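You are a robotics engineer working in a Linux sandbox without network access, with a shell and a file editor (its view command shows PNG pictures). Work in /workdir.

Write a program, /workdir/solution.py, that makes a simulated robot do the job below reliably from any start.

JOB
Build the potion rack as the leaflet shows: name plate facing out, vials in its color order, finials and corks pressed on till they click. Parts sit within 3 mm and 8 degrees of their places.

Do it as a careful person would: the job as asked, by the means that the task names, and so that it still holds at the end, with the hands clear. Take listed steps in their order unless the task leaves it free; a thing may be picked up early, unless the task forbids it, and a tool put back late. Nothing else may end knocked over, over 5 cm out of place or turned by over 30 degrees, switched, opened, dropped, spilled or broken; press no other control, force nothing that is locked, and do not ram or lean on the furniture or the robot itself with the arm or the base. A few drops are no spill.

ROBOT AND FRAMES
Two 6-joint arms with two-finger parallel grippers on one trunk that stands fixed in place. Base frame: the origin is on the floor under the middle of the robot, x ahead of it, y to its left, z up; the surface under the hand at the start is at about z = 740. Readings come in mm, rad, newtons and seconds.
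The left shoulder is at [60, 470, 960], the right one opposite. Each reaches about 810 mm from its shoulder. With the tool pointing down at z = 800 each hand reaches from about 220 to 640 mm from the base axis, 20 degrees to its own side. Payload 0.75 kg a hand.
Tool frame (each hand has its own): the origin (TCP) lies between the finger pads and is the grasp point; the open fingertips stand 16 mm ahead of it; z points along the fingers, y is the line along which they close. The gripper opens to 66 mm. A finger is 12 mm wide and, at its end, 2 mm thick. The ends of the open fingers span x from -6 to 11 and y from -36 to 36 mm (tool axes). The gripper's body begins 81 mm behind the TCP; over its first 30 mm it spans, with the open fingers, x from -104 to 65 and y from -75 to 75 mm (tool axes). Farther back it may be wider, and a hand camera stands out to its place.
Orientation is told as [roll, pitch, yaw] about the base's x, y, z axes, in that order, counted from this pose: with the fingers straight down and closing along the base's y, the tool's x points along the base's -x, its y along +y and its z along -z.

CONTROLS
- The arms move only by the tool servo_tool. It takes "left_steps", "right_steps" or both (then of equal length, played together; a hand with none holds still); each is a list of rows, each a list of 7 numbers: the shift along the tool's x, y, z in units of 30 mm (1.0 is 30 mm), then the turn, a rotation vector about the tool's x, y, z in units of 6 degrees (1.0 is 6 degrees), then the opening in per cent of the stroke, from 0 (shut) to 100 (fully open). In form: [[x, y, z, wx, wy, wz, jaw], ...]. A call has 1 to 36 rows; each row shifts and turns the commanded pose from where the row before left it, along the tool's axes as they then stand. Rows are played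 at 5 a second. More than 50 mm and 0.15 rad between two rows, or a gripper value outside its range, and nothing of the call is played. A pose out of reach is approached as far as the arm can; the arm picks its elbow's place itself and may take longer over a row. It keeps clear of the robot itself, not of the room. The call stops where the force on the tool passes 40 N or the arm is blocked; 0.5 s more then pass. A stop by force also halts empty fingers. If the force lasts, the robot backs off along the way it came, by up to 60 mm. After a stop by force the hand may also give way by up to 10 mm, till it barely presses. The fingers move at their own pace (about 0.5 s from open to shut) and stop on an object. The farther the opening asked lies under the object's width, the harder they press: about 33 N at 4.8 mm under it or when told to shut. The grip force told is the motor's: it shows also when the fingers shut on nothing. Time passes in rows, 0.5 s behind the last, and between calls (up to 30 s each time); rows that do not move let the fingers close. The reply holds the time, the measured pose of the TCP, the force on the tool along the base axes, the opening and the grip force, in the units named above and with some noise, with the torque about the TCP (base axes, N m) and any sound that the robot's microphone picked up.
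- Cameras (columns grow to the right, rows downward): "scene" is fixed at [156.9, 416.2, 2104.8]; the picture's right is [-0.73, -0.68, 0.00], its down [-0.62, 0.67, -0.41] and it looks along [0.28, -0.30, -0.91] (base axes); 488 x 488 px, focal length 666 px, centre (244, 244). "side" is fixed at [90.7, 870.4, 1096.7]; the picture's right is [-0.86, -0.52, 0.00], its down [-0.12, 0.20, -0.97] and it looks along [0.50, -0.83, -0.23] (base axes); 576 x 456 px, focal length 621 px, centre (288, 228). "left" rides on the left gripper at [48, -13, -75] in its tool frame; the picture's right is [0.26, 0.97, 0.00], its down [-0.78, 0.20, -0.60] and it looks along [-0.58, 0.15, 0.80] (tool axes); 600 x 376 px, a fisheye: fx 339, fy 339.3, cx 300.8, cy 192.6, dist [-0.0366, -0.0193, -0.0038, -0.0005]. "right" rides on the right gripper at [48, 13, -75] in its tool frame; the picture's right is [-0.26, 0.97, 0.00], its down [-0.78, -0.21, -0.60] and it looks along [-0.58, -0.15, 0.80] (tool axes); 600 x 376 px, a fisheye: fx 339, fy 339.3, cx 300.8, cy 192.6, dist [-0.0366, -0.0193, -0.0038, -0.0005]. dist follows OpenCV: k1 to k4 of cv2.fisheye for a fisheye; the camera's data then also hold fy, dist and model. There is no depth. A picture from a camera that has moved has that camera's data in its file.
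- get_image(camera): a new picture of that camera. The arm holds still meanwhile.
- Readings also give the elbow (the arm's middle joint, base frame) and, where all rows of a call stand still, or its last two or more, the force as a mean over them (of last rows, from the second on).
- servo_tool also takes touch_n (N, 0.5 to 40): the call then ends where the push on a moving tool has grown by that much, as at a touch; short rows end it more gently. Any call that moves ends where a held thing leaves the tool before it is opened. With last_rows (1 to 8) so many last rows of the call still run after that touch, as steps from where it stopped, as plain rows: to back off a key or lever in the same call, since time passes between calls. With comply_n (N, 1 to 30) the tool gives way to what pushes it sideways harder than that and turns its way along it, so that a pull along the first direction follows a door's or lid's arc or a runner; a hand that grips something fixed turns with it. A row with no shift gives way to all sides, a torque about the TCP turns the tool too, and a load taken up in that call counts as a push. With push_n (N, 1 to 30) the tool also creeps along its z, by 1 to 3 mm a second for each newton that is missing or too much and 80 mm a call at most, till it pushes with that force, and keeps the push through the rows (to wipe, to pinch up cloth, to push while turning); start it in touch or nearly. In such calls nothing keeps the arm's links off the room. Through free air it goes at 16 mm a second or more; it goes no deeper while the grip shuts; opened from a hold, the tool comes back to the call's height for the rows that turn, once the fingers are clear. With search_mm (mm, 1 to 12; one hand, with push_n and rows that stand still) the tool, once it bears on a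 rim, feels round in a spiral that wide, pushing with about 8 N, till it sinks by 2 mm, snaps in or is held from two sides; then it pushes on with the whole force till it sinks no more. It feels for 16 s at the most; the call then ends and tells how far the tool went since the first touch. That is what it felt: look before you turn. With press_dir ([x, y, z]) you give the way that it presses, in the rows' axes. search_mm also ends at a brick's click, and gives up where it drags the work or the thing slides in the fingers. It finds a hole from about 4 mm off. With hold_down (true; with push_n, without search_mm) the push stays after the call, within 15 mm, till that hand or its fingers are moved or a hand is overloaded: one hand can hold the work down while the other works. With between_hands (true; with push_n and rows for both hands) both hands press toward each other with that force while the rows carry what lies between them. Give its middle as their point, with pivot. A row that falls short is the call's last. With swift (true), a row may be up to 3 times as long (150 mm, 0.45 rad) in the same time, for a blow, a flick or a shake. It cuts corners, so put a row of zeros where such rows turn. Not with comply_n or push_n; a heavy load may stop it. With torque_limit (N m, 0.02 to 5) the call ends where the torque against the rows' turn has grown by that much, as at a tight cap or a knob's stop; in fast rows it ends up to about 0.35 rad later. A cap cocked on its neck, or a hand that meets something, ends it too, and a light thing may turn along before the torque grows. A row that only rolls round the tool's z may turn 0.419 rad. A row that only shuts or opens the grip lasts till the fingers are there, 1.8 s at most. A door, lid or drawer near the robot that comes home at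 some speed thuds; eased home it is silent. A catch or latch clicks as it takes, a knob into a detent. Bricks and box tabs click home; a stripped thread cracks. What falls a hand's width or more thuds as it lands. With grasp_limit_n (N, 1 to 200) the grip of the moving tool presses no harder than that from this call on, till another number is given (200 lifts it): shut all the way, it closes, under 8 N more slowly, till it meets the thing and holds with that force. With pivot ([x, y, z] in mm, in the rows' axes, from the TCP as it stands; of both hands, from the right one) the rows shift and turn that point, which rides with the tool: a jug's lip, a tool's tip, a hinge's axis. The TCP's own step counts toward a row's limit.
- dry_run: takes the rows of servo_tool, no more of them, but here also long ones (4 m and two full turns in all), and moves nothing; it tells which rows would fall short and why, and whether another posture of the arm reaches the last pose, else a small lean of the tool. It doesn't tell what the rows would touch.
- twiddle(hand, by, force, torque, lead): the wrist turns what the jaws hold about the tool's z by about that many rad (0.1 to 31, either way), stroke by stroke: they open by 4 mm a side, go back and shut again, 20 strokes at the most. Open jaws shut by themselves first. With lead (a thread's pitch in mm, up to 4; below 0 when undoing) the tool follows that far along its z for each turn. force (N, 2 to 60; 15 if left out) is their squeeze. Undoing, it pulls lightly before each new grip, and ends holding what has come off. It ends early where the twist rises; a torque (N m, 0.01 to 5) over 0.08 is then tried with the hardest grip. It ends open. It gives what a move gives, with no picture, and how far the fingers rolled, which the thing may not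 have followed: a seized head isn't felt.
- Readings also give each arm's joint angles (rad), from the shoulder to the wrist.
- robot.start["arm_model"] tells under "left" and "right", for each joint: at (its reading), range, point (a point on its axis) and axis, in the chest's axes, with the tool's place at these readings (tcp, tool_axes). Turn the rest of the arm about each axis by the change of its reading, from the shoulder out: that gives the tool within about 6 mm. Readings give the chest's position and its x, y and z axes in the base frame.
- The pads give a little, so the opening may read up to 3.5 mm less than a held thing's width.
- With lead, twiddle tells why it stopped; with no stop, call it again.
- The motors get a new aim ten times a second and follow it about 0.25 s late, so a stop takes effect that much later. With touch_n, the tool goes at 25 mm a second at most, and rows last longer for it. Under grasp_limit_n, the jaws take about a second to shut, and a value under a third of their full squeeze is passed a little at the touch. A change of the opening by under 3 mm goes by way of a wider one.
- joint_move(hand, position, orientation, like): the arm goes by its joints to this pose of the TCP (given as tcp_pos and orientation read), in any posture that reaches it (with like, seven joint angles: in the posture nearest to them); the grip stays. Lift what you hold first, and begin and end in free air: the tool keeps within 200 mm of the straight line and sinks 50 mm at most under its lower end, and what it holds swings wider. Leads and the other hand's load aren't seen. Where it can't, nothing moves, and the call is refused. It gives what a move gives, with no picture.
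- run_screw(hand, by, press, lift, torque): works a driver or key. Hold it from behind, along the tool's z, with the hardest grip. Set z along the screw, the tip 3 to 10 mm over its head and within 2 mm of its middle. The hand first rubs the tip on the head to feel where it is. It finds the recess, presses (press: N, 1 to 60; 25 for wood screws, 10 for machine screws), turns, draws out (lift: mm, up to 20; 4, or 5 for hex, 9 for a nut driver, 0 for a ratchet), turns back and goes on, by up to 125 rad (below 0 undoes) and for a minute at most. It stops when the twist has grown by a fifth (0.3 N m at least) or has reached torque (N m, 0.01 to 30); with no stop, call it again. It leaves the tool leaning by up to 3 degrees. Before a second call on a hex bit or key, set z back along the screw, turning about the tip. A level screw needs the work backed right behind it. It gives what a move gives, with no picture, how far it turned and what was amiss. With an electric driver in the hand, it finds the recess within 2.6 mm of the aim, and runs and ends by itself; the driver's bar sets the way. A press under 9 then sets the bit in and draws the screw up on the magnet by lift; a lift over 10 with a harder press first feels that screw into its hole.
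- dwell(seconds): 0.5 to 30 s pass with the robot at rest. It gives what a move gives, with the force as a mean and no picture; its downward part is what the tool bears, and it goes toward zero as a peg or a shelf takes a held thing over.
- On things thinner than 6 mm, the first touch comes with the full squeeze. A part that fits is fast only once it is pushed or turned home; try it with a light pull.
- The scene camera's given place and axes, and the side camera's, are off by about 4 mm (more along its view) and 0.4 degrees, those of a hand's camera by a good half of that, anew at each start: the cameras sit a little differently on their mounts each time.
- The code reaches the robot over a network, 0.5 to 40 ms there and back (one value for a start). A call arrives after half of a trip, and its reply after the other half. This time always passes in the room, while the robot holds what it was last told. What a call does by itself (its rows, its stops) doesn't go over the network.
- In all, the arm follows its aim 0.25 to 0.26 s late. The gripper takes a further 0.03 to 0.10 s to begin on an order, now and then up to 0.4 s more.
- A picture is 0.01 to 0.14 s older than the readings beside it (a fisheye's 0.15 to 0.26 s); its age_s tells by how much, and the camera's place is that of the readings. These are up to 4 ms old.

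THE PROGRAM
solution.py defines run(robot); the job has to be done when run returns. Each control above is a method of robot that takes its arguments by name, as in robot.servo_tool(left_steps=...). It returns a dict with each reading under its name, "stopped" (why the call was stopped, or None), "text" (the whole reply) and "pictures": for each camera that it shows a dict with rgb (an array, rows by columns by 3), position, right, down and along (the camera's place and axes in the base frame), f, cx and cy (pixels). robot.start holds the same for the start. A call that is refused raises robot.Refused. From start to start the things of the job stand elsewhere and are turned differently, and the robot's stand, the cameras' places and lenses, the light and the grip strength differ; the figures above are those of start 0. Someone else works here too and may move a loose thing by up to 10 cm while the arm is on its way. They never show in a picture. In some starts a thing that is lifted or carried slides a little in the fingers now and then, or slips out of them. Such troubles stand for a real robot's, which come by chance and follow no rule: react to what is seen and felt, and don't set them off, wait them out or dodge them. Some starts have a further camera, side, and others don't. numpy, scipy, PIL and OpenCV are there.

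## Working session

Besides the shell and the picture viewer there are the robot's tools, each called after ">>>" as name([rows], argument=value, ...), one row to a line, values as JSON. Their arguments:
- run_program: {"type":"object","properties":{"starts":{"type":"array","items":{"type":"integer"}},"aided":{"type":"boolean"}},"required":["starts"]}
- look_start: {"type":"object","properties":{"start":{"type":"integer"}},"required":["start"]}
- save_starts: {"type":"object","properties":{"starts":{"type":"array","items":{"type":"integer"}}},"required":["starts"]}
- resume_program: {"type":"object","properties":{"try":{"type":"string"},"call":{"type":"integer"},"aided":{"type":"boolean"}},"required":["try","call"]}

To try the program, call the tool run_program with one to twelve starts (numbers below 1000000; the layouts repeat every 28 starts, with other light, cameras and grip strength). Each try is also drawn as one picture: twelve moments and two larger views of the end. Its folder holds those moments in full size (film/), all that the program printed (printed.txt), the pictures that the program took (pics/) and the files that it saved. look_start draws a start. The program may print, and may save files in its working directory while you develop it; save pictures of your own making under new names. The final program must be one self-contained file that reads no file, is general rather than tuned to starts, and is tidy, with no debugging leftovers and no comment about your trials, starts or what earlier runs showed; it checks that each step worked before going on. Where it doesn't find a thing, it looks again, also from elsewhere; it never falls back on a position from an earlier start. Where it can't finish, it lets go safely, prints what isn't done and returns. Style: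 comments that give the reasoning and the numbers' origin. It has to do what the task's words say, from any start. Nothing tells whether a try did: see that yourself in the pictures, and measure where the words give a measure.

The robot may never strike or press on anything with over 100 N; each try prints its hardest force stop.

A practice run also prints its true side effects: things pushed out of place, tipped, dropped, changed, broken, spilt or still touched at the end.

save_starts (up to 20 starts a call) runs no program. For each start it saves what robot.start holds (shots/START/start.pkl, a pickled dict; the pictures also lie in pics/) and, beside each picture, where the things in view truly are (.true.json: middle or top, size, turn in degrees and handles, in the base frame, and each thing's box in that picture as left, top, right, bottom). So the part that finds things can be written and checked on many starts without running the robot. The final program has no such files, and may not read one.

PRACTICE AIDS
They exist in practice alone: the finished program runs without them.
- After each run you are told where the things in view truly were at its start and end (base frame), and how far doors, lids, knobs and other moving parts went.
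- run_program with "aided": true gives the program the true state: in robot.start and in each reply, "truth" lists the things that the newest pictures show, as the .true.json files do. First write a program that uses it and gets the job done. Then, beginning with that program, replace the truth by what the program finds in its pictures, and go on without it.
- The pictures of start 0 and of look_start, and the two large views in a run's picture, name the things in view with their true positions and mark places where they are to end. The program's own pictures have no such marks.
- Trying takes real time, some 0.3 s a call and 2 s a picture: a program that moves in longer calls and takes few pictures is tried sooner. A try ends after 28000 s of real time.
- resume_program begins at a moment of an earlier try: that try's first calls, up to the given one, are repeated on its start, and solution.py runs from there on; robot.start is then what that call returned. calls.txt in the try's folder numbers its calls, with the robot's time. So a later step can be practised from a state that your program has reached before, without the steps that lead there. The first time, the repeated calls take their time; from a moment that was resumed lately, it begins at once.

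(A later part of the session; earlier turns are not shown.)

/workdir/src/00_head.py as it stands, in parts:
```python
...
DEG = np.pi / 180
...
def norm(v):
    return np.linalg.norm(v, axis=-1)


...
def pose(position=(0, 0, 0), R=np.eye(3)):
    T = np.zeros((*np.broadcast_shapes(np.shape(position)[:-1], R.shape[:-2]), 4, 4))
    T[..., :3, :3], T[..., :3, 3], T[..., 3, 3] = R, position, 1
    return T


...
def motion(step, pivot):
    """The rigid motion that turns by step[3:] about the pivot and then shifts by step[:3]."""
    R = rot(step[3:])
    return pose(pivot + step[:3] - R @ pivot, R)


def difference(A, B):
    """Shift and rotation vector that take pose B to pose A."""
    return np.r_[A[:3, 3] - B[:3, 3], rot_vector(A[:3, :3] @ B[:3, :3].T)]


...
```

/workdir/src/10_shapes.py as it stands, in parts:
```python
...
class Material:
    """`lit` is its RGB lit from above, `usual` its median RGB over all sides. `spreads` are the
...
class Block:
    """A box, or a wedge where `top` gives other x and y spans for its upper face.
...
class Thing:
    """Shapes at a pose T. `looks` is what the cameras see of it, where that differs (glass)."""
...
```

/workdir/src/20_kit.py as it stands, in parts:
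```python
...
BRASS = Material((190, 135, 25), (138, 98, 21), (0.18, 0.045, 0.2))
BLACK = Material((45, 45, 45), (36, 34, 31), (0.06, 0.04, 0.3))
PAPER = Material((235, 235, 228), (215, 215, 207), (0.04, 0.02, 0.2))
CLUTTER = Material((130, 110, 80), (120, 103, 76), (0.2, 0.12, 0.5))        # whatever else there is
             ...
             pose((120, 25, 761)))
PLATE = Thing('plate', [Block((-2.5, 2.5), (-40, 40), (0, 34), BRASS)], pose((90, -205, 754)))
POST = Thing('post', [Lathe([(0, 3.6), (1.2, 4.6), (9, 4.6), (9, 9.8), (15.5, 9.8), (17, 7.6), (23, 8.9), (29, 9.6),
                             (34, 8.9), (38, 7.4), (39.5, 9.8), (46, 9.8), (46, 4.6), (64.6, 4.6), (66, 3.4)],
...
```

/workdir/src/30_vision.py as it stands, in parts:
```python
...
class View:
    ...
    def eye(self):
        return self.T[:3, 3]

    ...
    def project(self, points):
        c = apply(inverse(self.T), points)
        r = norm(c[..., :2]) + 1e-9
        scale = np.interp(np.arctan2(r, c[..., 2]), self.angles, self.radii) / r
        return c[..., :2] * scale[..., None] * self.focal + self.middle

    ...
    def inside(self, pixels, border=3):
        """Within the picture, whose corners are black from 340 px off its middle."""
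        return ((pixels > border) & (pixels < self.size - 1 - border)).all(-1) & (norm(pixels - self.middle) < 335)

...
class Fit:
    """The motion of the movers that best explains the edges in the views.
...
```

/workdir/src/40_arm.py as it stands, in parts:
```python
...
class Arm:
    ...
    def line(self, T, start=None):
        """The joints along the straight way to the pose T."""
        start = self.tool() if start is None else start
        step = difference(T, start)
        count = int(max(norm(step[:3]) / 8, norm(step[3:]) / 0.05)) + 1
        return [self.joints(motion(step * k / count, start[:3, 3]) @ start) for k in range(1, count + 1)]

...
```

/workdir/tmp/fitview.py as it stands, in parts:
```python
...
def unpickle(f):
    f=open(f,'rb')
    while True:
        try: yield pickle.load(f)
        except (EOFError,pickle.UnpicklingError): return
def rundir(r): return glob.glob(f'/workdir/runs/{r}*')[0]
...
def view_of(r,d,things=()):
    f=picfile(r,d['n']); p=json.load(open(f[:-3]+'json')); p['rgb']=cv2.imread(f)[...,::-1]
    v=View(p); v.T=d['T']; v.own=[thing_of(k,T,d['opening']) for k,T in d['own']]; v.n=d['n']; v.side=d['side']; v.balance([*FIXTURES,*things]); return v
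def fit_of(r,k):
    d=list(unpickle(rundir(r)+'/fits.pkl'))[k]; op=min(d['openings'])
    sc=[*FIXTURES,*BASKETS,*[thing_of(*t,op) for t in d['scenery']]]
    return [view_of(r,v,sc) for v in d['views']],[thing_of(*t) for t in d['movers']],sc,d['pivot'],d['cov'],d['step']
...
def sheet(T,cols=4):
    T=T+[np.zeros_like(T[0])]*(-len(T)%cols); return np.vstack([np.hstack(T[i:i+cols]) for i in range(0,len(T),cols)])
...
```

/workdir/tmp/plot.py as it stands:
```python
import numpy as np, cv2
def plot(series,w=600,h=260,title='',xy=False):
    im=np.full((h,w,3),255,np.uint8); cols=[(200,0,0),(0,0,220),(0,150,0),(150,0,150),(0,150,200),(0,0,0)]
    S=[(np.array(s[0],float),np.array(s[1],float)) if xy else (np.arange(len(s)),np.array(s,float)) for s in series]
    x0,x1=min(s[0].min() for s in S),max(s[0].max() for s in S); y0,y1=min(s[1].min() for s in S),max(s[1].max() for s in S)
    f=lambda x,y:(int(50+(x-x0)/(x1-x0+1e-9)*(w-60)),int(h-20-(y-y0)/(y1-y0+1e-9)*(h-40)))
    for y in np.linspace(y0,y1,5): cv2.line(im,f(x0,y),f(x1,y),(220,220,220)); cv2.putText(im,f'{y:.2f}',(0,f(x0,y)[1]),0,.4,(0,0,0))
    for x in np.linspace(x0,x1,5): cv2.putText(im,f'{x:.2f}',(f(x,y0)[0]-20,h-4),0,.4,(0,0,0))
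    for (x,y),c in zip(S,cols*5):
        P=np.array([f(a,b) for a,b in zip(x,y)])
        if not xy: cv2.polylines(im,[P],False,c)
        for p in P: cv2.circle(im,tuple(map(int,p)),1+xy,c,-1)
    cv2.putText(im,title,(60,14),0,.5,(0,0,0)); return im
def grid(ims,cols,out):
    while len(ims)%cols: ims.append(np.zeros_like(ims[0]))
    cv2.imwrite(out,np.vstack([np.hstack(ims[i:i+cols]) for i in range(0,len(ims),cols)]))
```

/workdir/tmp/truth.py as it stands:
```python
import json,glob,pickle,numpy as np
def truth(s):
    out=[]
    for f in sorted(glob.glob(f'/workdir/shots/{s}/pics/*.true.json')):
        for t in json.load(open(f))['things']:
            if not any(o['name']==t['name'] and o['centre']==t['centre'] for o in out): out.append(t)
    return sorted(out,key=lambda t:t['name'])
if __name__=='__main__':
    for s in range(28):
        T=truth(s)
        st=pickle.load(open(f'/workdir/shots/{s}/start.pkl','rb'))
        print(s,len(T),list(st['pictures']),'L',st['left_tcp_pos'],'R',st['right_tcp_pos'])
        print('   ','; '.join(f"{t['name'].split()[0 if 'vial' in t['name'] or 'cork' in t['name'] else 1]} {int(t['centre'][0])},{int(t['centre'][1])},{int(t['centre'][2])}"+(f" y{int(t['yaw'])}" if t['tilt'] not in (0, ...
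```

```bash
cd /workdir; cat src/70_job.py; cat dev/hooks.py; cat tmp/build.py; cat tmp/fitview.py
```

```text
# ---------------------------------------------------------------------------------------------
# The job
# ---------------------------------------------------------------------------------------------

# A part in its place. `gates` are the heights over it at which the part has to find a hole,
# `within` is how near it is brought before that (mm and degrees), `clicks` that it snaps on.
Seat = collections.namedtuple('Seat', 'part gates lean within clicks')
ROUND_FIT = (1.1, 1.1, 2, 2, 2, 20)
STEPS = {
    'name plate': [Seat(PLATE.at(pose((SLOT_X, 0, BASE_Z - 8))), (8,), (9, 3), (1.5, 1.5, 2, 2, 2, 0.7), False)],
    'posts': [Seat(POST.at(pose((0, y, BASE_Z - 9))), (9,), (6, 6), ROUND_FIT, False) for y in POST_Y],
    'rail': [Seat(RAIL.at(pose((0, 0, 806))), (20,), (0, 0), (0.7, 0.7, 1.5, 0.6, 2, 0.4), False)],
    'finials': [Seat(FINIAL.at(pose((0, y, 814))), (12,), (6, 6), ROUND_FIT, True) for y in POST_Y],
    **{f'{name} vial': [Seat(vial.at(pose((0, y, BASE_Z - 3))), (48, 3), (5, 5), ROUND_FIT, False)]
       for (name, vial), y in zip(VIALS.items(), SEAT_Y)},
    'corks': [Seat(STOPPER.at(pose((0, y, 844))), (10,), (5, 5), ROUND_FIT, True) for y in SEAT_Y]}
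HOVER = 4.0         # over a gate: trimming the pose makes the hand jump by up to 2 mm


def nearest(part, T):
    """Of the poses that are as good as T for this part, the one nearest to its present pose."""
    if part.kind in ROUND:
        return pose(T[:3, 3], turn_onto(part.axis, T[:3, 2]) @ part.T[:3, :3])
    return T @ turned(rot_z(np.pi)) if part.kind == 'rail' and part.T[:3, 0] @ T[:3, 0] < 0 else T


def still_holds(arm):
    """The opening reads 1.7 mm less than what is between the pads."""
    return abs(arm.opening + 1.7 - holds(arm.load.kind).width) < 3


def confirm(cell, part, view):
    """The part's pose from close by. Whatever the view shows to be gone from its place is lost."""
    for other in [t for t in cell.loose if t.kind in ROUND and norm(t.centre - part.centre) < 160]:
        if cell.missing(other, [view]):
            cell.lose(other)
            raise Setback(f'the {other.kind} is no longer where it was')
    stands = abs(part.axis[2]) > 0.999
    cov = spread((2, 2, 0.2), (0, 0, (part.kind not in ROUND) * DEG)) if stands else spread((2, 2, 0.7), 3 * DEG)
    fit = Fit([view], [part], cell.things(part), part.centre, cov)
    note('confirm', part.kind, fit=fit)    #dev
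    if fit.share < 0.3 and fit.count > 0:
        cell.lose(part)
        raise Setback(f'the {part.kind} is no longer where it was')
    return part.at(fit.M @ part.T)


def pick(cell, leg):
    arm, way = leg.arm, holds(leg.part.kind)
    cell.move(arm, leg.pick @ pose((0, 0, -55)), way.opening, descend=False)
    part = confirm(cell, leg.part, cell.look(arm))
    T = part.T @ inverse(leg.part.T) @ leg.pick
    cell.move(arm, T)
    arm.settle(T, PAD, (1.5, 1.5, 1.5, 3, 3, 3), tries=3)
    G = inverse(arm.tool()) @ part.T
    note('at', difference(arm.tool(), T))    #dev
    arm.grip(0)
    # The fingers centre the part between them.
    arm.load = part.at(shifted(G, (0, -(G @ inverse(part.T) @ T)[1, 3], 0)))
    cell.loose.remove(leg.part)
    note('gripped', arm.opening)    #dev
    if not still_holds(arm):
        raise Setback(f'the {part.kind} was not caught')


def foot(part):
    """Points round the lower end of a part, where it is to go in."""
    shell = part.shapes[0].shell(8)
    shell = apply(part.T, shell[np.argsort(apply(part.T, shell)[:, 2])[:max(len(shell) // 3, 20)]])
    return shell[::len(shell) // 16]


def measure(cell, arm, again=False, need=0.4):
    """Correct where the load is, by pictures from both hands, till that is good to `need` mm.

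    It may slide and pivot between the pads at any time, but across them it stays as it was."""
    own = cell.look(arm)
    own.own = own.own[:1]
    tool, held = arm.tool(), arm.held
    axes, points, views = np.kron(np.eye(2), tool[:3, :3]), foot(held), []
    cov = axes @ (spread((2.5, 0.4, 2.5), np.array([0.7, 4, 0.7]) * DEG) if again else
                  spread((3, 2, 3), np.array([2, 5, 2]) * DEG)) @ axes.T
    info = np.linalg.inv(cov[:3, :3])
    for view in (own, None, None):
        if view is None:
            doubt = np.linalg.inv(info)
            if np.diag(doubt).max() < need ** 2 or not cell.vantage(arm.other, points, doubt):
                break
            view = cell.look(arm.other).moved(tool @ inverse(arm.tool()))       # as before the hand crept on
        if view.fit.good and view.inside(view.project(points)).mean() > 0.5:
            views.append(view)
            info = info + sight_info(points.mean(0) - view.eye)
    fit = views and Fit(views, [held], [*cell.things(), hand(round(arm.opening)).at(tool)], apply(tool, PAD), cov)
    note('measure', held.kind, len(views), fit=fit)    #dev
    if not fit or fit.share < 0.3:
        raise Setback(f"the {held.kind} can't be seen in the hand")
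    arm.load = arm.load.at(inverse(tool) @ fit.M @ held.T)


def tool_for(arm, T, over=0.0):
    """The tool's pose that has the load so far over the pose T."""
    return shifted(nearest(arm.held, T), over * UP) @ inverse(arm.load.T)


def enter(arm, seat, gate, sense):
    """Get the load through a gate; tells whether it went in.

    The holes leave about half a millimetre, less than the arm can aim. So the part leans, touches
    down short of the hole and slides on: its leading edge dips in and is caught by the far side.
    """
    goal, tip = shifted(nearest(arm.held, seat.part.T), gate * UP), arm.load.T[:3, 3]
    sweep, slant = arm.slopes(tip)[:3, :2].T
    slant, sense = slant / slant[2], -sense * np.sign(sweep[0])
    way, short = sense * unit(sweep), 3.5 * any(seat.lean)
    lean = np.cross(UP, way * (*seat.lean, 0)) * DEG
    sag = np.max(seat.part.corners @ np.cross(lean, UP)) * (0.75 if seat.part.kind in ROUND else 1)
    T = motion(np.r_[(HOVER + sag) * UP + HOVER * (slant - UP) - short * way, lean], goal[:3, 3]) @ goal @ inverse(arm.load.T)
    arm.follow(arm.line(T), speed=8)
    left = arm.settle(T, tip, seat.within, slant, tries=4)
    note('hover', '%.1f' % left, difference(arm.tool() @ pose(tip), T @ pose(tip)))    #dev
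    # The arm gives by about 1.3 mm for each newton; sliding, it lags by some 5 mm.
    down = arm.held.T[2, 3] - goal[2, 3] + 4
    if short:
        arm.feel(tip, [(0, down, 3), (0, down, 1), (sense * (short + 7), down, 6), (sense * (short + 7), down + 1, 1)])
        note('slid', difference(arm.held.T, goal), arm.reply[arm.side + '_ft_force'])    #dev
        arm.feel(tip, [(sense * 1, 4, 1), (sense * 0.5, 7, 3)])
    else:
        arm.feel(tip, [(0, down + 2, 4)])
    note('dip', difference(arm.held.T, goal), arm.reply[arm.side + '_ft_force'])    #dev
    return arm.held.T[2, 3] - goal[2, 3] < -1.7


def push_home(arm, seat):
    """Upright, down to the seat, and on till it clicks if it is to; tells whether a click was heard."""
    T, tip = tool_for(arm, seat.part.T), arm.load.T[:3, 3]
    upright = shifted(T, max(arm.held.T[2, 3] - seat.part.T[2, 3] - 3, 0) * UP)
    arm.follow(arm.line(upright) + arm.line(T, upright), speed=7)
    note('down', difference(arm.tool() @ pose(tip), T @ pose(tip)), arm.reply[arm.side + '_ft_force'])    #dev
    for force in (4, 10, 16, 22, 28) if seat.clicks else (4,):
        if 'click' not in arm.reply['text']:
            arm.press(T, tip, force)
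            note('press', force, difference(arm.tool() @ pose(tip), T @ pose(tip)), arm.reply[arm.side + '_ft_force'])    #dev
    return 'click' in arm.reply['text']


def sits(part, seat, mm, degrees):
    miss = difference(part.T, nearest(part, seat.part.T))
    return norm(miss[:3]) < mm and norm(miss[3:]) < degrees * DEG


def insert(cell, arm, seat):
    cell.move(arm, tool_for(arm, seat.part.T, seat.gates[0] + 2 * HOVER))
    clicked = False
    for attempt in range(7):
        measure(cell, arm, again=attempt > 0)
        height = arm.held.T[2, 3] - seat.part.T[2, 3]
        note('is', difference(arm.held.T, nearest(arm.held, seat.part.T)))    #dev
        if height < 1.3 and (clicked or not seat.clicks or attempt > 3):
            return
        gates = [gate for gate in seat.gates if gate < height + 1.5]
        if not gates or enter(arm, seat if gates[0] == seat.gates[0] else seat._replace(lean=(0, 0)), gates[0], (-1) ** attempt):
            clicked |= push_home(arm, seat)
            arm.relax()
    raise Setback(f"the {seat.part.kind} doesn't go in")


def set_down(cell, arm, T):
    cell.move(arm, tool_for(arm, T, 2 * HOVER))
    measure(cell, arm, need=2.0)
    T = tool_for(arm, T)
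    arm.follow(arm.line(shifted(T, HOVER * UP)), speed=6)
    arm.follow(arm.line(shifted(T, -1.5 * UP)), speed=4)
    arm.relax()


def let_go(cell, arm):
    part, arm.load = arm.held, None
    arm.grip(holds(part.kind).opening)
    cell.loose.append(part)
    cell.rise(arm)
    return part


def carry(cell, leg):
    """One leg: take a part, and put it in its seat or down on the way there."""
    arm, seat = leg.arm, leg.site.seat
    pick(cell, leg)
    # Of the spins that a round part allows, the plan has chosen one.
    cell.move(arm, shifted(leg.put, (seat.gates[0] if seat else 0) * UP), descend=False)
    if seat:
        insert(cell, arm, seat)
    else:
        set_down(cell, arm, leg.site.part.T)
    part = let_go(cell, arm)
    if seat:
        views = [cell.look(a) for a in cell.arms]
        fit = Fit(views, [part], [*cell.things(part), *arm.things], part.centre, spread(1.2, 1.5 / part.radius))
        cell.loose.remove(part)
        part = part.at(fit.M @ part.T)
        note('left', difference(part.T, nearest(part, seat.part.T)), fit=fit)    #dev
        (cell.lost if fit.share < 0.3 else cell.built if sits(part, seat, 2.2, 5) else cell.loose).append(part)


def recover(cell):
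    """After a setback: hands up and empty, and look for what is lost."""
    for arm in cell.arms:
        if arm.load and not still_holds(arm):
            cell.lost.append(arm.held)
            arm.grip(holds(arm.load.kind).opening)
            arm.load = None
        if arm.load:
            raise SystemExit
        cell.rise(arm)
    for part in list(cell.lost):
        if part in cell.lost and part.T[2, 3]:
            cell.search(part.centre)
    if cell.lost:
        cell.survey()


def do_step(cell, seats):
    """Fill these seats; tells whether that was done."""
    kind = seats[0].part.kind
    for _ in range(8 * len(seats) + 4):
        free = [seat for seat in seats if not any(sits(part, seat, 5, 10) for part in cell.built if part.kind == kind)]
        if not free:
            return True
        try:
            if any(part.kind == kind for part in cell.lost):
                raise Setback(f'a {kind} is missing')
            carry(cell, plan(cell, [part for part in cell.loose if part.kind == kind], free))
        except Setback as setback:
            print(f'{kind}: {setback}')
            recover(cell)
    return False


def run(robot):
    cell = Cell(robot, find_board(robot.start['pictures']['scene']))
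    cell.survey()
    for name, seats in STEPS.items():
        if not do_step(cell, seats):
            break
    for arm in cell.arms:
        cell.park(arm)
# ---- dev hooks: logging, state dumps, resume
import pickle,time,os,traceback,sys
np.set_printoptions(precision=2,suppress=True,linewidth=200)
CFG=dict(steps=None,resume=None,stop=None); CFG.update(globals().get('DEV',{}))
class Spy:
    def __init__(s,robot,n=0): s.r=robot; s.start=robot.start; s.Refused=robot.Refused; s.n=n; s.real=0; s.t=0; s.truth=robot.start.get('truth')
    def __getattr__(s,name):
        if name.startswith('__'): raise AttributeError(name)
        def call(**k):
            t=time.time(); r=getattr(s.r,name)(**k); s.n+=1; s.real+=time.time()-t; s.t=r.get('t',s.t)
            if r.get('truth'): s.truth=r['truth']
            x=[l for l in r['text'].split('\n') if l and not l.startswith(('left','right','chest','t:'))]
            if x and name!='get_image': note('TEXT',' | '.join(x)[:300])
            pickle.dump(dict(n=s.n,name=name,args=k,r={a:b for a,b in r.items() if a!='pictures'}),F['calls'])
            if name=='servo_tool' and 'cell' in F:
                for a in F['cell'].arms:
                    if a.side+'_steps' not in k and norm(np.subtract(r[a.side+'_tcp_pos'],a.read[:3,3]))>4: note('NUDGED',a.side,np.subtract(r[a.side+'_tcp_pos'],a.read[:3,3]))
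            return r
        return call
F={}
def fmt(a):
    if isinstance(a,np.ndarray) and a.shape==(6,): return '[%.1f %.1f %.1f | %.1f %.1f %.1f]'%(*a[:3],*a[3:]/DEG)
    if isinstance(a,(list,np.ndarray)) and np.shape(a)==(3,): return '[%.1f %.1f %.1f]'%tuple(a)
    return '%.2f'%a if isinstance(a,float) else str(a)
def brief(t): return (t.kind,t.T)
def note(*a,fit=None):
    if 'log' not in F: return
    s=' '.join(map(fmt,a))
    if fit:
        s+=' fit#%d %s share %.2f n %d %s'%(F['nfit'],[getattr(v,'n',0) for v in fit.views],fit.share,fit.count,fmt(fit.step)); F['nfit']+=1
        pickle.dump(dict(tag=a[0],views=[dict(n=v.n,side=v.side,T=v.T,own=[brief(t) for t in v.own],opening=v.opening) for v in fit.views],movers=[brief(t) for t in fit.movers],scenery=[brief(t) for t in fit.scenery if t not in FIXTURES and t not in BASKETS],openings=[b.opening for b in F['cell'].arms],pivot=fit.pivot,cov=fit.cov,step=fit.step),F['fits']); F['fits'].flush()
    print('%4d %5.0f %s'%(F['spy'].n,F['spy'].t,s),file=F['log'],flush=True)
_look=Arm.look
def look(self,scenery):
    before=self.tool(); v=_look(self,scenery); v.n=F['spy'].n; v.side=self.side; v.opening=self.opening
    d=difference(self.tool(),before)
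    if not v.fit.good or norm(d[:3])>2.5: note('  look',self.side,'share %.2f n %d'%(v.fit.share,v.fit.count),d)
    pickle.dump(dict(n=v.n,side=v.side,T=v.T,own=[brief(t) for t in v.own],opening=v.opening,errors=self.errors,q=self.q,share=v.fit.share,count=v.fit.count),F['views']); F['views'].flush()
    return v
Arm.look=look
def tilt_of(T): return '%s h%d t%d'%(fmt(T[:3,3]),np.arctan2(T[1,2],T[0,2])/DEG,np.arccos(-T[2,2])/DEG)
def dump(cell):
    arms=[{k:(brief(v) if k=='load' and v else v) for k,v in a.__dict__.items() if k not in('robot','reply','other')} for a in cell.arms]
    pickle.dump(dict(n=F['spy'].n,base=cell.base,arms=arms,leaflet=[t.T for t in cell.furniture if t.kind=='leaflet'],**{k:[brief(t) for t in getattr(cell,k)] for k in('loose','built','lost')}),F['states']); F['states'].flush()
def unpickle(f):
    f=open(f,'rb')
    while True:
        try: yield pickle.load(f)
        except (EOFError,pickle.UnpicklingError): return
def restore(st,robot=None):
    K={**ROUND,'rail':RAIL,'plate':PLATE}; cell=Cell.__new__(Cell); cell.robot=robot; cell.base=st['base']; cell.arms=[]
    for d in st['arms']:
        a=Arm.__new__(Arm); a.__dict__.update(d); a.robot=robot; a.load=d['load'] and K[d['load'][0]].at(d['load'][1]); cell.arms.append(a)
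    cell.arms[0].other,cell.arms[1].other=cell.arms[::-1]
    cell.furniture=[*BASKETS,TRUNK.at(cell.base),*[LEAFLET.at(T) for T in st['leaflet']]]
    for k in('loose','built','lost'): setattr(cell,k,[K[kind].at(T) for kind,T in st[k]])
    return cell
_plan=plan
def plan(cell,parts,seats):
    dump(cell); t=time.process_time()
    if CFG['stop'] and CFG['stop'](cell): raise SystemExit
    leg=_plan(cell,parts,seats)
    note('== PLAN',leg.part.kind,leg.part.centre,'tilt %d'%(angle_between(leg.part.axis,UP)/DEG),leg.arm.side,'cost %.1f'%leg.cost,'pick',tilt_of(leg.pick),'put',tilt_of(leg.put),'SEAT' if leg.site.seat else 'spot','%.1fs'%(time.process_time()-t))
    return leg
_recover=recover
def recover(cell):
    note('!! SETBACK',sys.exc_info()[1]); _recover(cell); note('   recovered; lost',[t.kind for t in cell.lost])
_Cell=Cell.__init__
def init(self,*a): _Cell(self,*a); F['cell']=self
Cell.__init__=init
_run=run
def run(robot):
    t0=time.time(); r=CFG['resume']
    F.update(log=open('log.txt','w'),nfit=0,spy=Spy(robot,r[1] if r else 0),**{k:open(k+'.pkl','wb') for k in('fits','views','states','calls')})
    if CFG['steps']:
        for k in list(STEPS):
            if not any(w in k for w in CFG['steps']): del STEPS[k]
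    try:
        if r:
            F['cell']=cell=restore([s for s in unpickle(f'/workdir/runs/{r[0]}/states.pkl') if s['n']==r[1]][0],F['spy'])
            for a in cell.arms: a.note(robot.start)
            for name,seats in STEPS.items():
                if not do_step(cell,seats): break
            for arm in cell.arms: cell.park(arm)
        else: _run(F['spy'])
    except SystemExit: print('exit')
    except Exception: traceback.print_exc(file=sys.stdout)
    finally:
        if 'cell' in F: dump(F['cell']); print('built',len(F['cell'].built),end=' ')
        print('calls',F['spy'].n,'sim %d real %d (robot %d) cpu %d'%(F['spy'].t,time.time()-t0,F['spy'].real,time.process_time()))
        for f in F.values():
            if hasattr(type(f),'close'): f.close()
import glob,sys
out=''.join(open(f).read() for f in sorted(glob.glob('/workdir/src/*.py')))
if sys.argv[1]=='final': out=''.join(l for l in out.splitlines(True) if not l.rstrip().endswith('#dev'))
else: out+='\n\nDEV=dict(%s)\n'%sys.argv[1]+open('/workdir/dev/hooks.py').read()+''.join(open(f).read() for f in sys.argv[2:])
compile(out,'solution.py','exec'); open('/workdir/solution.py','w').write(out); print(len(out.splitlines()),'lines')
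exec(open('/workdir/tmp/lib.py').read())
def unpickle(f):
    f=open(f,'rb')
    while True:
        try: yield pickle.load(f)
        except (EOFError,pickle.UnpicklingError): return
def rundir(r): return glob.glob(f'/workdir/runs/{r}*')[0]
def thing_of(kind,T,opening=66):
    K={**KINDS,'leaflet':LEAFLET,'trunk':TRUNK,'limb':LIMB}
    return (fingers(opening) if kind=='fingers' else hand(round(opening)) if kind=='hand' else K[kind]).at(T)
@functools.cache
def picmap(r):
    N=[e['n'] for e in unpickle(rundir(r)+'/calls.pkl') if e['name']=='get_image']; P=sorted((f for f in glob.glob(rundir(r)+'/pics/*.png') if '/000_' not in f),key=lambda f:int(f.split('/')[-1].split('_')[0]))
    if len(N)!=len(P): print('pics',len(N),len(P))
    return dict(zip(N[::-1],P[::-1]))
def picfile(r,n): return picmap(r)[n]
def view_of(r,d,things=()):
    f=picfile(r,d['n']); p=json.load(open(f[:-3]+'json')); p['rgb']=cv2.imread(f)[...,::-1]
    v=View(p); v.T=d['T']; v.own=[thing_of(k,T,d['opening']) for k,T in d['own']]; v.n=d['n']; v.side=d['side']; v.balance([*FIXTURES,*things]); return v
def fit_of(r,k):
    d=list(unpickle(rundir(r)+'/fits.pkl'))[k]; op=min(d['openings'])
    sc=[*FIXTURES,*BASKETS,*[thing_of(*t,op) for t in d['scenery']]]
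    return [view_of(r,v,sc) for v in d['views']],[thing_of(*t) for t in d['movers']],sc,d['pivot'],d['cov'],d['step']
def tiles(r,k,half=55,px=400,refit=True):
    V,M,S,p,cov,step=fit_of(r,k); f=Fit(V,M,S,p,cov); out=[]
    if not refit: f.step=step
    c=apply(f.M,M[0].centre)
    for v in V:
        im,proj=crop(v,c,half,px); im=(255*(im/255)**.8).astype(np.uint8)
        g=copy.copy(f); g.views=[v]; keep=f.step.copy(); g.refine(1.0)
        if hasattr(g,'found'):
            P=v.eye+v.rays(g.pixels)*100
            for q,ok in zip(proj(P),g.found): cv2.circle(im,tuple(np.rint(q).astype(int)),1,(0,255,0) if ok else (0,0,255),-1)
        cv2.putText(im,f'#{k} {v.n}{v.side[0]} {g.share:.2f}',(3,14),0,.45,(0,255,255)); out.append(im)
    return out
def sheet(T,cols=4):
    T=T+[np.zeros_like(T[0])]*(-len(T)%cols); return np.vstack([np.hstack(T[i:i+cols]) for i in range(0,len(T),cols)])
if __name__=='__main__':
    T=[t for k in sys.argv[3:] for t in tiles(sys.argv[1],int(k),float(sys.argv[2]))]; cv2.imwrite('/workdir/tmp/a.png',sheet(T,min(4,len(T))))
```

```bash
cd /workdir; cat tmp/lib.py; ls runs; grep -v TEXT runs/012_start4/log.txt | head -50
```

```text
import glob,pickle,sys,time,json
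for _f in sorted(glob.glob('/workdir/src/*.py')): exec(compile(open(_f).read(),_f,'exec'))
np.set_printoptions(precision=2,suppress=True,linewidth=200)
sys.path.append('/workdir/tmp')
from plot import plot,grid
from truth import truth
def start(s): return pickle.load(open(f'/workdir/shots/{s}/start.pkl','rb'))
def origin(s): r=[t for t in truth(s%28) if t['name']=='rack rail'][0]['centre']; return np.array([r[0]-120,r[1]-25,0.])
def read_pose(r,h): return pose(r[h+'_tcp_pos'],Rotation.from_euler('xyz',r[h+'_orientation']).as_matrix()@np.diag([-1.,1,-1]))
def draw(v,fits=(),sc=1,box=None,gamma=1,text=None):
    x0,y0,x1,y1=box or (0,0,*v.size)
    M=np.array([[sc,0,(0.5-x0)*sc-.5],[0,sc,(0.5-y0)*sc-.5]],np.float32)
    im=cv2.warpAffine((255*(np.clip(v.rgb,0,255)/255)**gamma).astype(np.uint8),M,(int((x1-x0)*sc),int((y1-y0)*sc)),flags=cv2.INTER_CUBIC)
    for f in fits:
        if hasattr(f,'found'):
            for q,g in zip(f.pixels,f.found): cv2.circle(im,tuple(np.rint((q+.5-(x0,y0))*sc-.5).astype(int)),1,(0,255,0) if g else(255,0,0),-1)
    if text: cv2.putText(im,text,(3,14),0,.45,(0,0,0),3);cv2.putText(im,text,(3,14),0,.45,(255,255,0))
    return im[...,::-1].copy()
def load(run):
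    d=pickle.load(open(glob.glob(f'/workdir/runs/{run}*/log.pkl')[0],'rb')); V=[]
    for e in d['views']:
        v=View.__new__(View); v.__dict__.update(e); v.rgb=e['rgb'].astype(np.float32); v.size=np.array(v.rgb.shape[1::-1]); v.angles=np.linspace(0,1.35,2000)
        v.own=[fingers(e['opening']).at(T) for k,T in e['own'] if k=='fingers']; V.append(v)
    return d['log'],V
def crop(v,c,half=50,px=400,R=None):
    "a pinhole view at c, upright in the world"
    z=unit(np.array(c)-v.eye); x=unit(np.cross(z,UP if R is None else R)); y=np.cross(z,x); g=(np.arange(px)+.5-px/2)*2*half/px
    P=np.array(c)+g[None,:,None]*x+g[:,None,None]*y
    im=cv2.remap(v.rgb,v.project(P).astype(np.float32),None,cv2.INTER_CUBIC)
    def proj(X): d=np.asarray(X)-v.eye; d=d*(norm(np.array(c)-v.eye)/(d@z))[...,None]; return np.stack([d@x,d@y],-1)*px/2/half+px/2-.5
    return np.clip(im,0,255).astype(np.uint8)[...,::-1].copy(),proj
KINDS={t.kind:t for t in(RAIL,PLATE,POST,FINIAL,STOPPER,*VIALS.values())}
def overlay(v,things,sc=1,box=None,gamma=.8,text=None,col=(0,255,255)):
    im=draw(v,sc=sc,box=box,gamma=gamma,text=text); x0,y0=(box or (0,0))[:2]
    for t in things:
        for s in t.looks:
            e=s.edges(apply(inverse(t.T),v.eye))
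            if not len(e): continue
            P=apply(t.T,e[:,:3]); P=P[trace([t],v.eye,unit(P-v.eye))[0]>norm(P-v.eye)-1.5]
            for q in v.project(P): cv2.circle(im,tuple(np.rint((q+.5-(x0,y0))*sc-.5).astype(int)),0 if sc<1.5 else 1,col,-1)
    return im
SURVEYS=(28,29,30,33,35,37,44,46,47,48,49,55)
def kind_of(name): return [k for k in KINDS if k in name.split()][0]
def true_things(s):
    "upright/inverted parts as Things (tilted ones get .odd)"
    out=[]
    for t in truth(s%28):
        k=KINDS[kind_of(t['name'])]; c=np.array(t['centre'])-origin(s)
        if k.kind in('rail','plate'): th=k.at(k.T)
        else:
            R=rot_y(np.pi if t['tilt']==180 else 0); th=k.at(pose(c-R@k.middle,R))
        th.odd=5<t['tilt']<175; th.tilt=t['tilt']; out.append(th)
    return out
003_start0
004_start0
005_start3
006_start4
007_start4
008_start4
009_start4
010_start22
010_start4
011_start28
011_start29
011_start30
011_start33
011_start35
011_start37
011_start44
011_start46
011_start47
011_start48
011_start49
011_start55
012_start4
   3     5   look left share 0.88 n 558 [3.3 -1.2 -0.5 | 1.2 -4.3 -4.2]
  17    30   look right share 0.91 n 497 [-2.3 3.1 2.2 | -1.7 -2.2 0.9]
  19    33   look right share 0.83 n 862 [-2.1 -1.3 0.1 | 0.1 -0.2 -0.1]
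  30    51 == PLAN plate [90.0 -205.0 771.0] tilt 0 right cost 0.6 pick [90.0 -210.2 787.9] h90 t14 put [-40.0 -5.2 794.9] h90 t14 SEAT 0.0s
  31    68 NUDGED left [-1.2 1.1 -0.7]
  32    68 confirm plate fit#0 [32] share 0.85 n 39 [-1.1 -0.2 -0.0 | 0.0 0.0 -0.3]
  33    70 NUDGED left [-1.2 1.1 -0.7]
  33    70 at [-1.2 1.5 0.3 | 0.0 0.2 0.1]
  34    71 NUDGED left [-1.2 1.1 -0.7]
  34    71 gripped 3.60
  35    75 NUDGED left [-1.2 1.1 -0.6]
  36    76 NUDGED left [-1.2 1.1 -0.6]
  37    76   look right share 0.96 n 52 [-0.1 0.4 0.2 | 0.1 0.1 -0.0]
  39    79   look left share 0.95 n 517 [-1.3 1.3 -2.0 | 0.3 0.4 0.0]
  40    86 NUDGED right [-0.7 -0.4 -2.2]
  41    86 measure plate 2 fit#1 [39, 41] share 0.69 n 57 [-0.8 -0.7 -4.6 | 3.0 3.0 0.1]
  41    86 is [-0.9 0.5 9.7 | 3.1 2.9 0.2]
  44    90 NUDGED left [-0.3 0.9 -1.3]
  45    91 NUDGED left [-0.5 1.0 -1.3]
  46    92 NUDGED left [-0.5 1.0 -1.5]
  47    92 NUDGED left [-0.6 1.1 -1.7]
  48    94 NUDGED left [-0.3 1.0 -1.7]
  48    94 hover 6.3 [4.0 3.9 9.2 | 0.9 -0.9 0.0]
  49    95 NUDGED left [-0.4 1.0 -1.9]
  49    95 dip [3.0 1.6 -3.5 | -0.0 -0.3 0.2] [-6.4 -7.7 5.3]
  50    96 NUDGED left [-0.5 1.1 -2.1]
  51    97 NUDGED left [-0.4 1.2 -2.5]
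  51    97 press 4 [1.0 -0.2 2.2 | 0.3 -0.1 -0.4] [1.6 1.4 12.3]
  52    98 NUDGED left [-0.4 1.2 -2.6]
  53    98   look right share 0.94 n 47 [-0.0 0.0 0.0 | 0.0 0.0 -0.0]
  55   104 measure plate 1 fit#2 [55] share 0.75 n 27 [-0.1 -0.6 3.3 | 1.6 0.0 0.1]
  55   104 is [0.6 -0.1 5.7 | 2.0 -0.0 -0.4]
  57   107 press 4 [1.9 1.2 5.5 | 0.4 -0.2 -0.1] [-4.7 -6.8 15.4]
  59   108   look right share 0.93 n 51 [-0.0 0.0 0.0 | 0.0 0.0 -0.0]
  60   108 measure plate 1 fit#3 [60] share 0.83 n 29 [0.1 0.5 -1.0 | 0.2 -0.1 0.2]
  60   108 is [1.9 1.7 4.8 | 0.5 -0.1 0.1]
  62   111 press 4 [1.7 1.3 4.3 | 0.3 -0.3 0.1] [-1.5 -1.9 19.3]
  64   112   look right share 0.94 n 51 [-0.0 0.0 0.0 | 0.0 0.0 -0.0]
  65   112 measure plate 1 fit#4 [65] share 0.85 n 23 [0.1 -0.0 -0.4 | 0.2 -0.0 0.1]
  65   112 is [1.7 1.3 4.3 | 0.5 -0.2 0.2]
  66   114 NUDGED left [-0.5 0.6 -1.4]
  67   115 NUDGED left [-0.5 0.7 -1.5]
  67   115 press 4 [1.7 1.5 3.9 | 0.5 -0.4 0.1] [0.6 -0.7 17.7]
  68   116 NUDGED left [-0.5 0.7 -1.6]
  69   116   look right share 0.94 n 58 [-0.0 0.0 0.0 | 0.0 0.0 -0.0]
  70   116 measure plate 1 fit#5 [70] share 0.78 n 28 [-0.0 -0.7 1.4 | 1.6 -0.0 0.3]
  70   116 is [1.6 1.6 5.5 | 2.1 -0.4 0.2]
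  71   118 NUDGED left [-0.6 1.0 -1.7]
  72   119 NUDGED left [-0.6 1.0 -1.8]
  72   119 press 4 [1.8 1.5 5.0 | 0.6 -0.4 0.2] [-4.1 -5.7 20.3]
```

```bash
cd /workdir; cat > tmp/t50.py <<'E'
exec(open('/workdir/tmp/fitview.py').read().split("if __name__")[0])
# ortho of the plate's front face in its holder, from survey views
r='012'
V=[view_of(r,d) for d in unpickle(rundir(r)+'/views.pkl') if d['n']<=33]
out=[]
for v in V:
    c=np.array([87.5,-205,771.]); px=v.project(c)
    if v.inside(px,20) and v.eye[0]<40:
        y=np.arange(-50,50,.2)[::-1]; z=np.arange(-5,42,.2)[::-1]
        P=np.stack([87.5+0*y[None]+0*z[:,None],-205+y[None]+0*z[:,None],754+z[:,None]+0*y[None]],-1)
        im=cv2.remap(v.rgb,v.project(P).astype(np.float32),None,cv2.INTER_CUBIC); im=np.clip(im*1.5,0,255).astype(np.uint8)[...,::-1].copy()
        for yy in(-40,40): cv2.line(im,(int((50-yy)*5),0),(int((50-yy)*5),20),(0,255,255))
        for zz in range(0,41,10): cv2.line(im,(0,int((42-zz)*5)),(20,int((42-zz)*5)),(0,255,255))
        cv2.line(im,(0,int((42-34)*5)),(40,int((42-34)*5)),(0,0,255))
        cv2.putText(im,'%d d%d'%(v.n,norm(v.eye-c)),(60,14),0,.5,(255,0,0)); out.append(im)
print(len(out)); cv2.imwrite('/workdir/tmp/a.png',sheet(out,2))
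E
OMP_NUM_THREADS=1 timeout 300 python3 tmp/t50.py
```

```text
10
```

View /workdir/tmp/a.png

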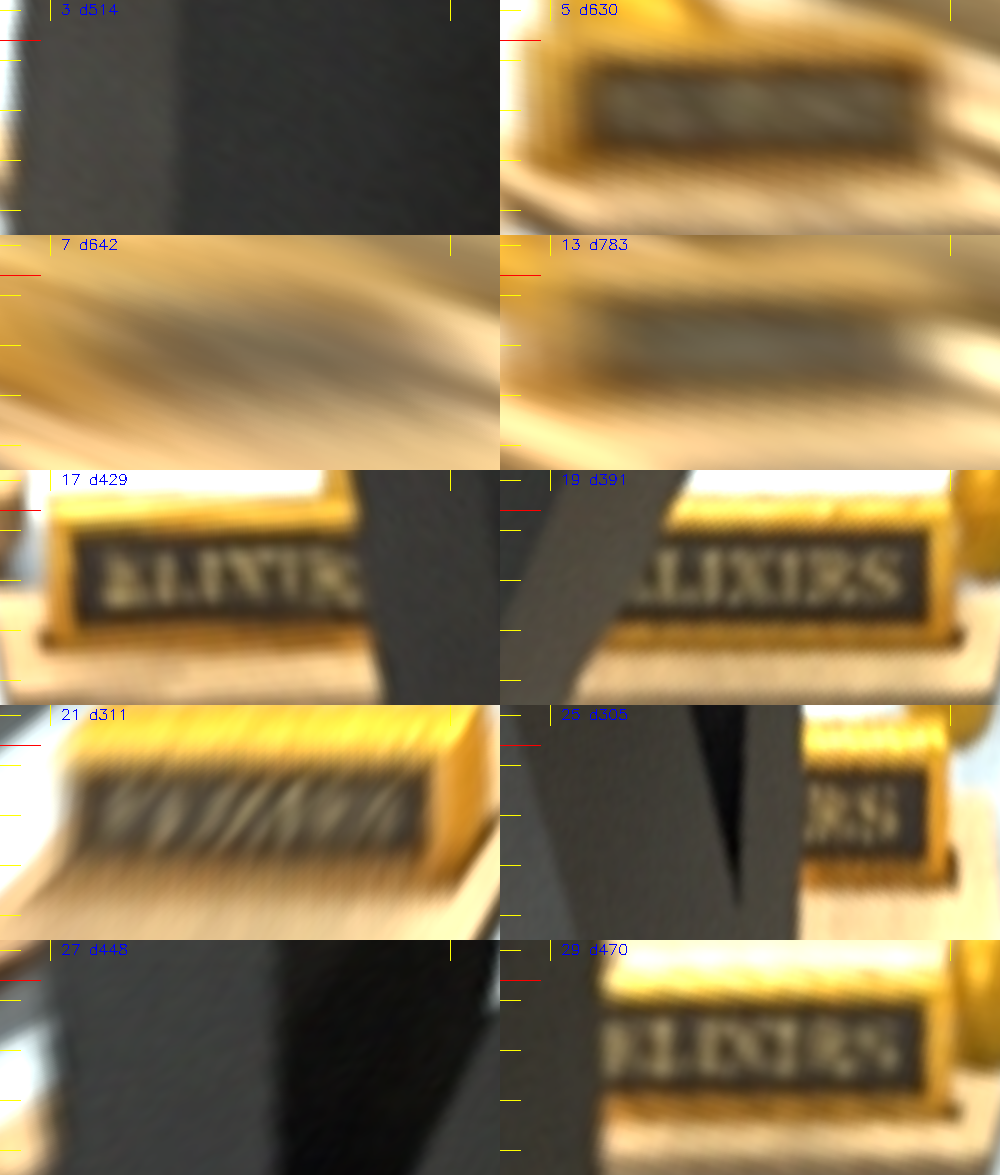

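```bash
cd /workdir; python3 - <<'E'
import re
p='src/20_kit.py'; s=open(p).read()
s=s.replace("""PLATE = Thing('plate', [Block((-2.5, 2.5), (-40, 40), (0, 34), BRASS)], pose((90, -205, 754)))
""","""PLAQUE = Block((-2.5, 2.5), (-40, 40), (0, 34), BRASS)
LABEL = Block((-2.7, -2.4), (-36, 36), (12, 30), INK, pitch=3.0)        # the name, on the face that looks out
PLATE = Thing('plate', [PLAQUE], pose((90, -205, 754)), looks=[PLAQUE, LABEL])
""")
s=s.replace("""PAPER = Material(""","""INK = Material((85, 75, 60), (55, 48, 38), (0.06, 0.04, 0.3))
PAPER = Material(""")
open(p,'w').write(s)
E
grep -v "TEXT\|NUDGED\|look" runs/012_start4/log.txt | sed -n 22,70p; cat > tmp/t51.py <<'E'
exec(open('/workdir/tmp/fitview.py').read().split("if __name__")[0])
r='012'
for k,d in enumerate(unpickle(rundir(r)+'/fits.pkl')):
    V,M,S,p,cov,step=fit_of(r,k); f=Fit(V,M,S,p,cov)
    T=f.M@M[0].T; T0=motion(step,p)@M[0].T
    G=pose((-40,0,761)) if k else PLATE.T
    a=difference(T,G); b=difference(T0,G)
    print(k,[v.n for v in V],'%.2f %d'%(f.share,f.count),a[:3],a[3:]/DEG,' old',b[:3],b[3:]/DEG)
E
OMP_NUM_THREADS=1 timeout 300 python3 tmp/t51.py
```

```text
  75   120 measure plate 1 fit#6 [75] share 0.70 n 23 [0.0 -0.4 0.0 | 1.5 -0.0 0.2]
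  75   120 is [1.8 1.8 5.4 | 2.2 -0.5 0.4]
  77   124 press 4 [1.7 1.4 5.1 | 1.0 -0.8 0.2] [-2.1 -2.1 15.2]
  80   125 measure plate 1 fit#7 [80] share 0.74 n 28 [-0.1 0.5 2.3 | -1.3 -0.0 0.1]
  80   125 is [1.1 0.8 7.5 | 0.4 -1.6 0.3]
  87   133 hover 2.4 [-0.7 -1.3 -0.4 | 0.4 -0.7 -0.0]
  88   135 dip [-0.9 -1.7 -0.8 | 0.2 -0.7 0.1] [2.8 4.2 11.3]
  90   135 measure plate 1 fit#8 [90] share 0.79 n 38 [0.0 0.3 0.5 | 0.2 -0.0 0.1]
  90   135 is [-0.9 -1.2 7.7 | 0.4 -0.7 0.2]
  97   143 hover 9.7 [2.8 3.0 14.6 | 0.9 -0.6 -0.3]
  98   144 dip [-0.0 -0.1 -1.0 | 0.0 -0.0 -0.5] [3.6 3.4 16.9]
 100   144 measure plate 1 fit#9 [100] share 0.80 n 28 [-0.0 -0.9 -1.1 | 3.4 -0.1 0.0]
 100   144 is [-0.0 0.5 5.8 | 3.5 -0.1 -0.5]
 102   149 press 4 [-5.3 -5.4 -1.0 | 0.5 -0.7 0.5] [1.0 1.3 11.1]
 105   150 measure plate 1 fit#10 [105] share 0.79 n 26 [-0.0 0.6 0.4 | 0.5 0.0 0.1]
 105   150 is [-5.4 -4.7 -0.5 | 1.2 -1.1 0.6]
 109   153 left [-4.4 -4.6 0.0 | 1.5 -0.4 0.9] fit#11 [108, 109] share 0.47 n 35 [1.2 -0.0 0.5 | 0.3 0.7 0.3]
 109   153 == PLAN plate [-44.5 -5.1 778.0] tilt 1 left cost 0.0 pick [-44.7 -2.5 796.1] h75 t1 put [-40.0 3.0 796.0] h0 t0 SEAT 0.0s
 112   163 confirm plate fit#12 [112] share 0.82 n 31 [4.4 -0.7 -0.0 | -0.0 0.0 0.1]
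 114   166 at [0.0 -0.0 -0.4 | 0.1 0.5 0.1]
 115   167 gripped 3.80
 122   179 measure plate 2 fit#13 [120, 122] share 0.58 n 54 [-0.1 1.3 -0.2 | 0.7 -3.8 0.6]
 122   179 is [-0.3 1.6 13.7 | 0.6 -4.0 0.5]
 129   187 hover 5.0 [-2.4 2.5 -3.2 | 0.2 0.1 0.1]
 130   188 dip [-1.4 1.3 -0.2 | 0.3 0.3 0.2] [-5.3 3.6 4.7]
 133   192 measure plate 1 fit#14 [133] share 0.55 n 16 [-0.1 -4.0 -1.2 | -0.8 0.0 0.0]
 133   192 is [-1.6 -3.1 6.8 | -0.5 0.3 0.2]
 140   200 hover 1.4 [-0.3 -0.6 0.9 | -0.4 0.6 0.2]
 141   201 dip [-0.2 -1.3 -1.5 | -0.2 0.8 0.2] [-5.7 6.4 4.7]
 143   201 measure plate 1 fit#15 [143] share 0.64 n 18 [0.0 -0.2 0.4 | 0.2 -0.0 -0.0]
 143   201 is [-0.2 -1.3 6.9 | 0.0 0.8 0.1]
 144   203 hover 1.7 [-0.2 1.0 -0.6 | 0.1 0.2 0.1]
 145   204 dip [-0.7 1.8 -1.6 | 0.6 0.4 0.0] [2.4 -2.1 6.5]
 147   204 measure plate 1 fit#16 [147] share 0.67 n 22 [0.0 0.5 0.4 | 0.5 -0.0 -0.0]
 147   204 is [-0.7 2.6 6.8 | 1.0 0.4 0.0]
 154   211 hover 3.1 [-1.3 1.8 -0.9 | 0.6 0.4 0.0]
 155   213 dip [-1.0 1.0 -1.4 | 0.9 0.6 0.0] [1.0 -0.5 5.0]
 157   213 measure plate 1 fit#17 [157] share 0.61 n 19 [0.0 0.3 0.2 | 0.4 -0.0 -0.0]
 157   213 is [-1.0 1.5 6.8 | 1.2 0.5 0.0]
 158   214 hover 0.5 [0.1 -0.1 -0.3 | -0.1 -0.1 -0.2]
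 159   216 dip [-0.5 -1.1 -1.6 | 0.2 0.4 -0.1] [-6.3 6.6 6.1]
 161   216 measure plate 1 fit#18 [161] share 0.57 n 17 [0.1 0.7 0.6 | 0.3 0.0 -0.0]
 161   216 is [-0.5 -0.3 7.0 | 0.5 0.4 -0.1]
 163   218 hover 0.6 [-0.1 -0.2 0.6 | -0.1 -0.0 -0.1]
 164   220 dip [-0.3 0.3 -1.0 | 0.3 0.3 -0.3] [-6.1 6.3 3.9]
 166   220 measure plate 1 fit#19 [166] share 0.64 n 18 [-0.0 0.2 -0.2 | 0.1 0.0 0.0]
 166   220 is [-0.3 0.6 6.8 | 0.3 0.3 -0.2]
 173   227 hover 4.6 [-1.5 3.6 -5.2 | 0.5 0.5 0.3]
 174   228 dip [-0.5 2.6 -1.3 | 0.5 0.5 0.1] [-5.1 4.3 5.2]
0 [32] 0.89 41 [-1.08 -0.18 -0.01] [ 0.    0.   -0.21]  old [-1.11 -0.2  -0.01] [ 0.    0.   -0.26]
1 [39, 41] 0.64 104 [ 1.83 -1.58 12.83] [ 0.15 -0.17  0.67]  old [-0.85  0.45  9.72] [3.11 2.94 0.21]
2 [55] 0.80 77 [ 0.55 -0.9   7.35] [-0.29 -0.05 -0.29]  old [ 0.6  -0.14  5.69] [ 1.95 -0.03 -0.37]
3 [60] 0.76 73 [1.71 1.67 7.57] [0.3  0.09 0.28]  old [1.9  1.74 4.79] [ 0.48 -0.08  0.14]
4 [65] 0.77 75 [1.46 1.34 7.32] [ 0.28 -0.08  0.32]  old [1.66 1.32 4.29] [ 0.51 -0.21  0.21]
5 [70] 0.81 79 [1.51 1.2  7.16] [-0.4  -0.39  0.18]  old [1.59 1.63 5.49] [ 2.06 -0.41  0.24]
6 [75] 0.80 77 [1.62 1.59 7.3 ] [ 0.55 -0.35  0.35]  old [1.83 1.82 5.4 ] [ 2.19 -0.53  0.39]
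7 [80] 0.86 84 [1.01 1.15 7.29] [ 0.49 -1.4   0.3 ]  old [1.14 0.81 7.46] [ 0.36 -1.63  0.3 ]
8 [90] 0.77 75 [-0.96 -1.01  7.41] [ 0.66 -0.54  0.2 ]  old [-0.88 -1.21  7.73] [ 0.42 -0.68  0.22]
9 [100] 0.84 82 [-0.22 -0.14  6.93] [ 1.23  0.19 -0.57]  old [-0.02  0.51  5.76] [ 3.48 -0.06 -0.49]
10 [105] 0.80 75 [-5.5  -5.11  0.51] [-0.35 -1.07  0.5 ]  old [-5.42 -4.68 -0.47] [ 1.21 -1.11  0.62]
11 [108, 109] 0.62 74 [-5.14 -4.47  0.57] [0.57 0.46 1.18]  old [-4.39 -4.59  0.04] [ 1.55 -0.42  0.94]
12 [112] 0.82 31 [ 0.01 -5.27  0.04] [ 1.55 -0.42  0.99]  old [ 0.01 -5.27  0.04] [ 1.55 -0.42  0.99]
13 [120, 122] 0.61 120 [-0.13  1.29 12.79] [-0.99 -3.21  0.74]  old [-0.32  1.63 13.68] [ 0.64 -3.97  0.5 ]
14 [133] 0.55 58 [-1.51  1.58  7.93] [0.79 0.23 0.03]  old [-1.65 -3.09  6.8 ] [-0.53  0.28  0.19]
15 [143] 0.55 56 [-0.12  3.12  7.94] [ 0.41  0.81 -0.02]  old [-0.24 -1.33  6.89] [0.01 0.8  0.13]
16 [147] 0.61 57 [-0.54  6.6   7.35] [ 0.44  0.36 -0.09]  old [-0.65  2.56  6.78] [1.04 0.39 0.01]
17 [157] 0.55 51 [-0.85  5.44  7.56] [ 0.57  0.49 -0.04]  old [-0.98  1.51  6.8 ] [1.22 0.55 0.01]
18 [161] 0.60 55 [-0.41  4.14  7.17] [ 0.96  0.36 -0.25]  old [-0.49 -0.28  7.  ] [ 0.45  0.38 -0.1 ]
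19 [166] 0.63 63 [-0.18  5.12  7.15] [ 1.05  0.25 -0.44]  old [-0.3   0.56  6.79] [ 0.34  0.29 -0.24]
20 [176] 0.61 61 [-0.44  7.25  7.07] [1.43 0.49 0.02]  old [-0.47  2.76  6.67] [0.34 0.46 0.15]
21 [189] 0.68 65 [-0.01  4.33  4.55] [ 5.41 -0.08 -0.28]  old [-0.   -0.44  4.09] [ 3.97 -0.17 -0.14]
22 [194] 0.64 61 [0.34 3.4  4.39] [ 5.53  0.1  -0.31]  old [ 0.35 -1.25  3.92] [ 3.8   0.01 -0.15]
```

```bash
cd /workdir; OMP_NUM_THREADS=1 timeout 300 python3 tmp/fitview.py 012 55 1 10 11 12 16 21
```

```text
(no output)
```

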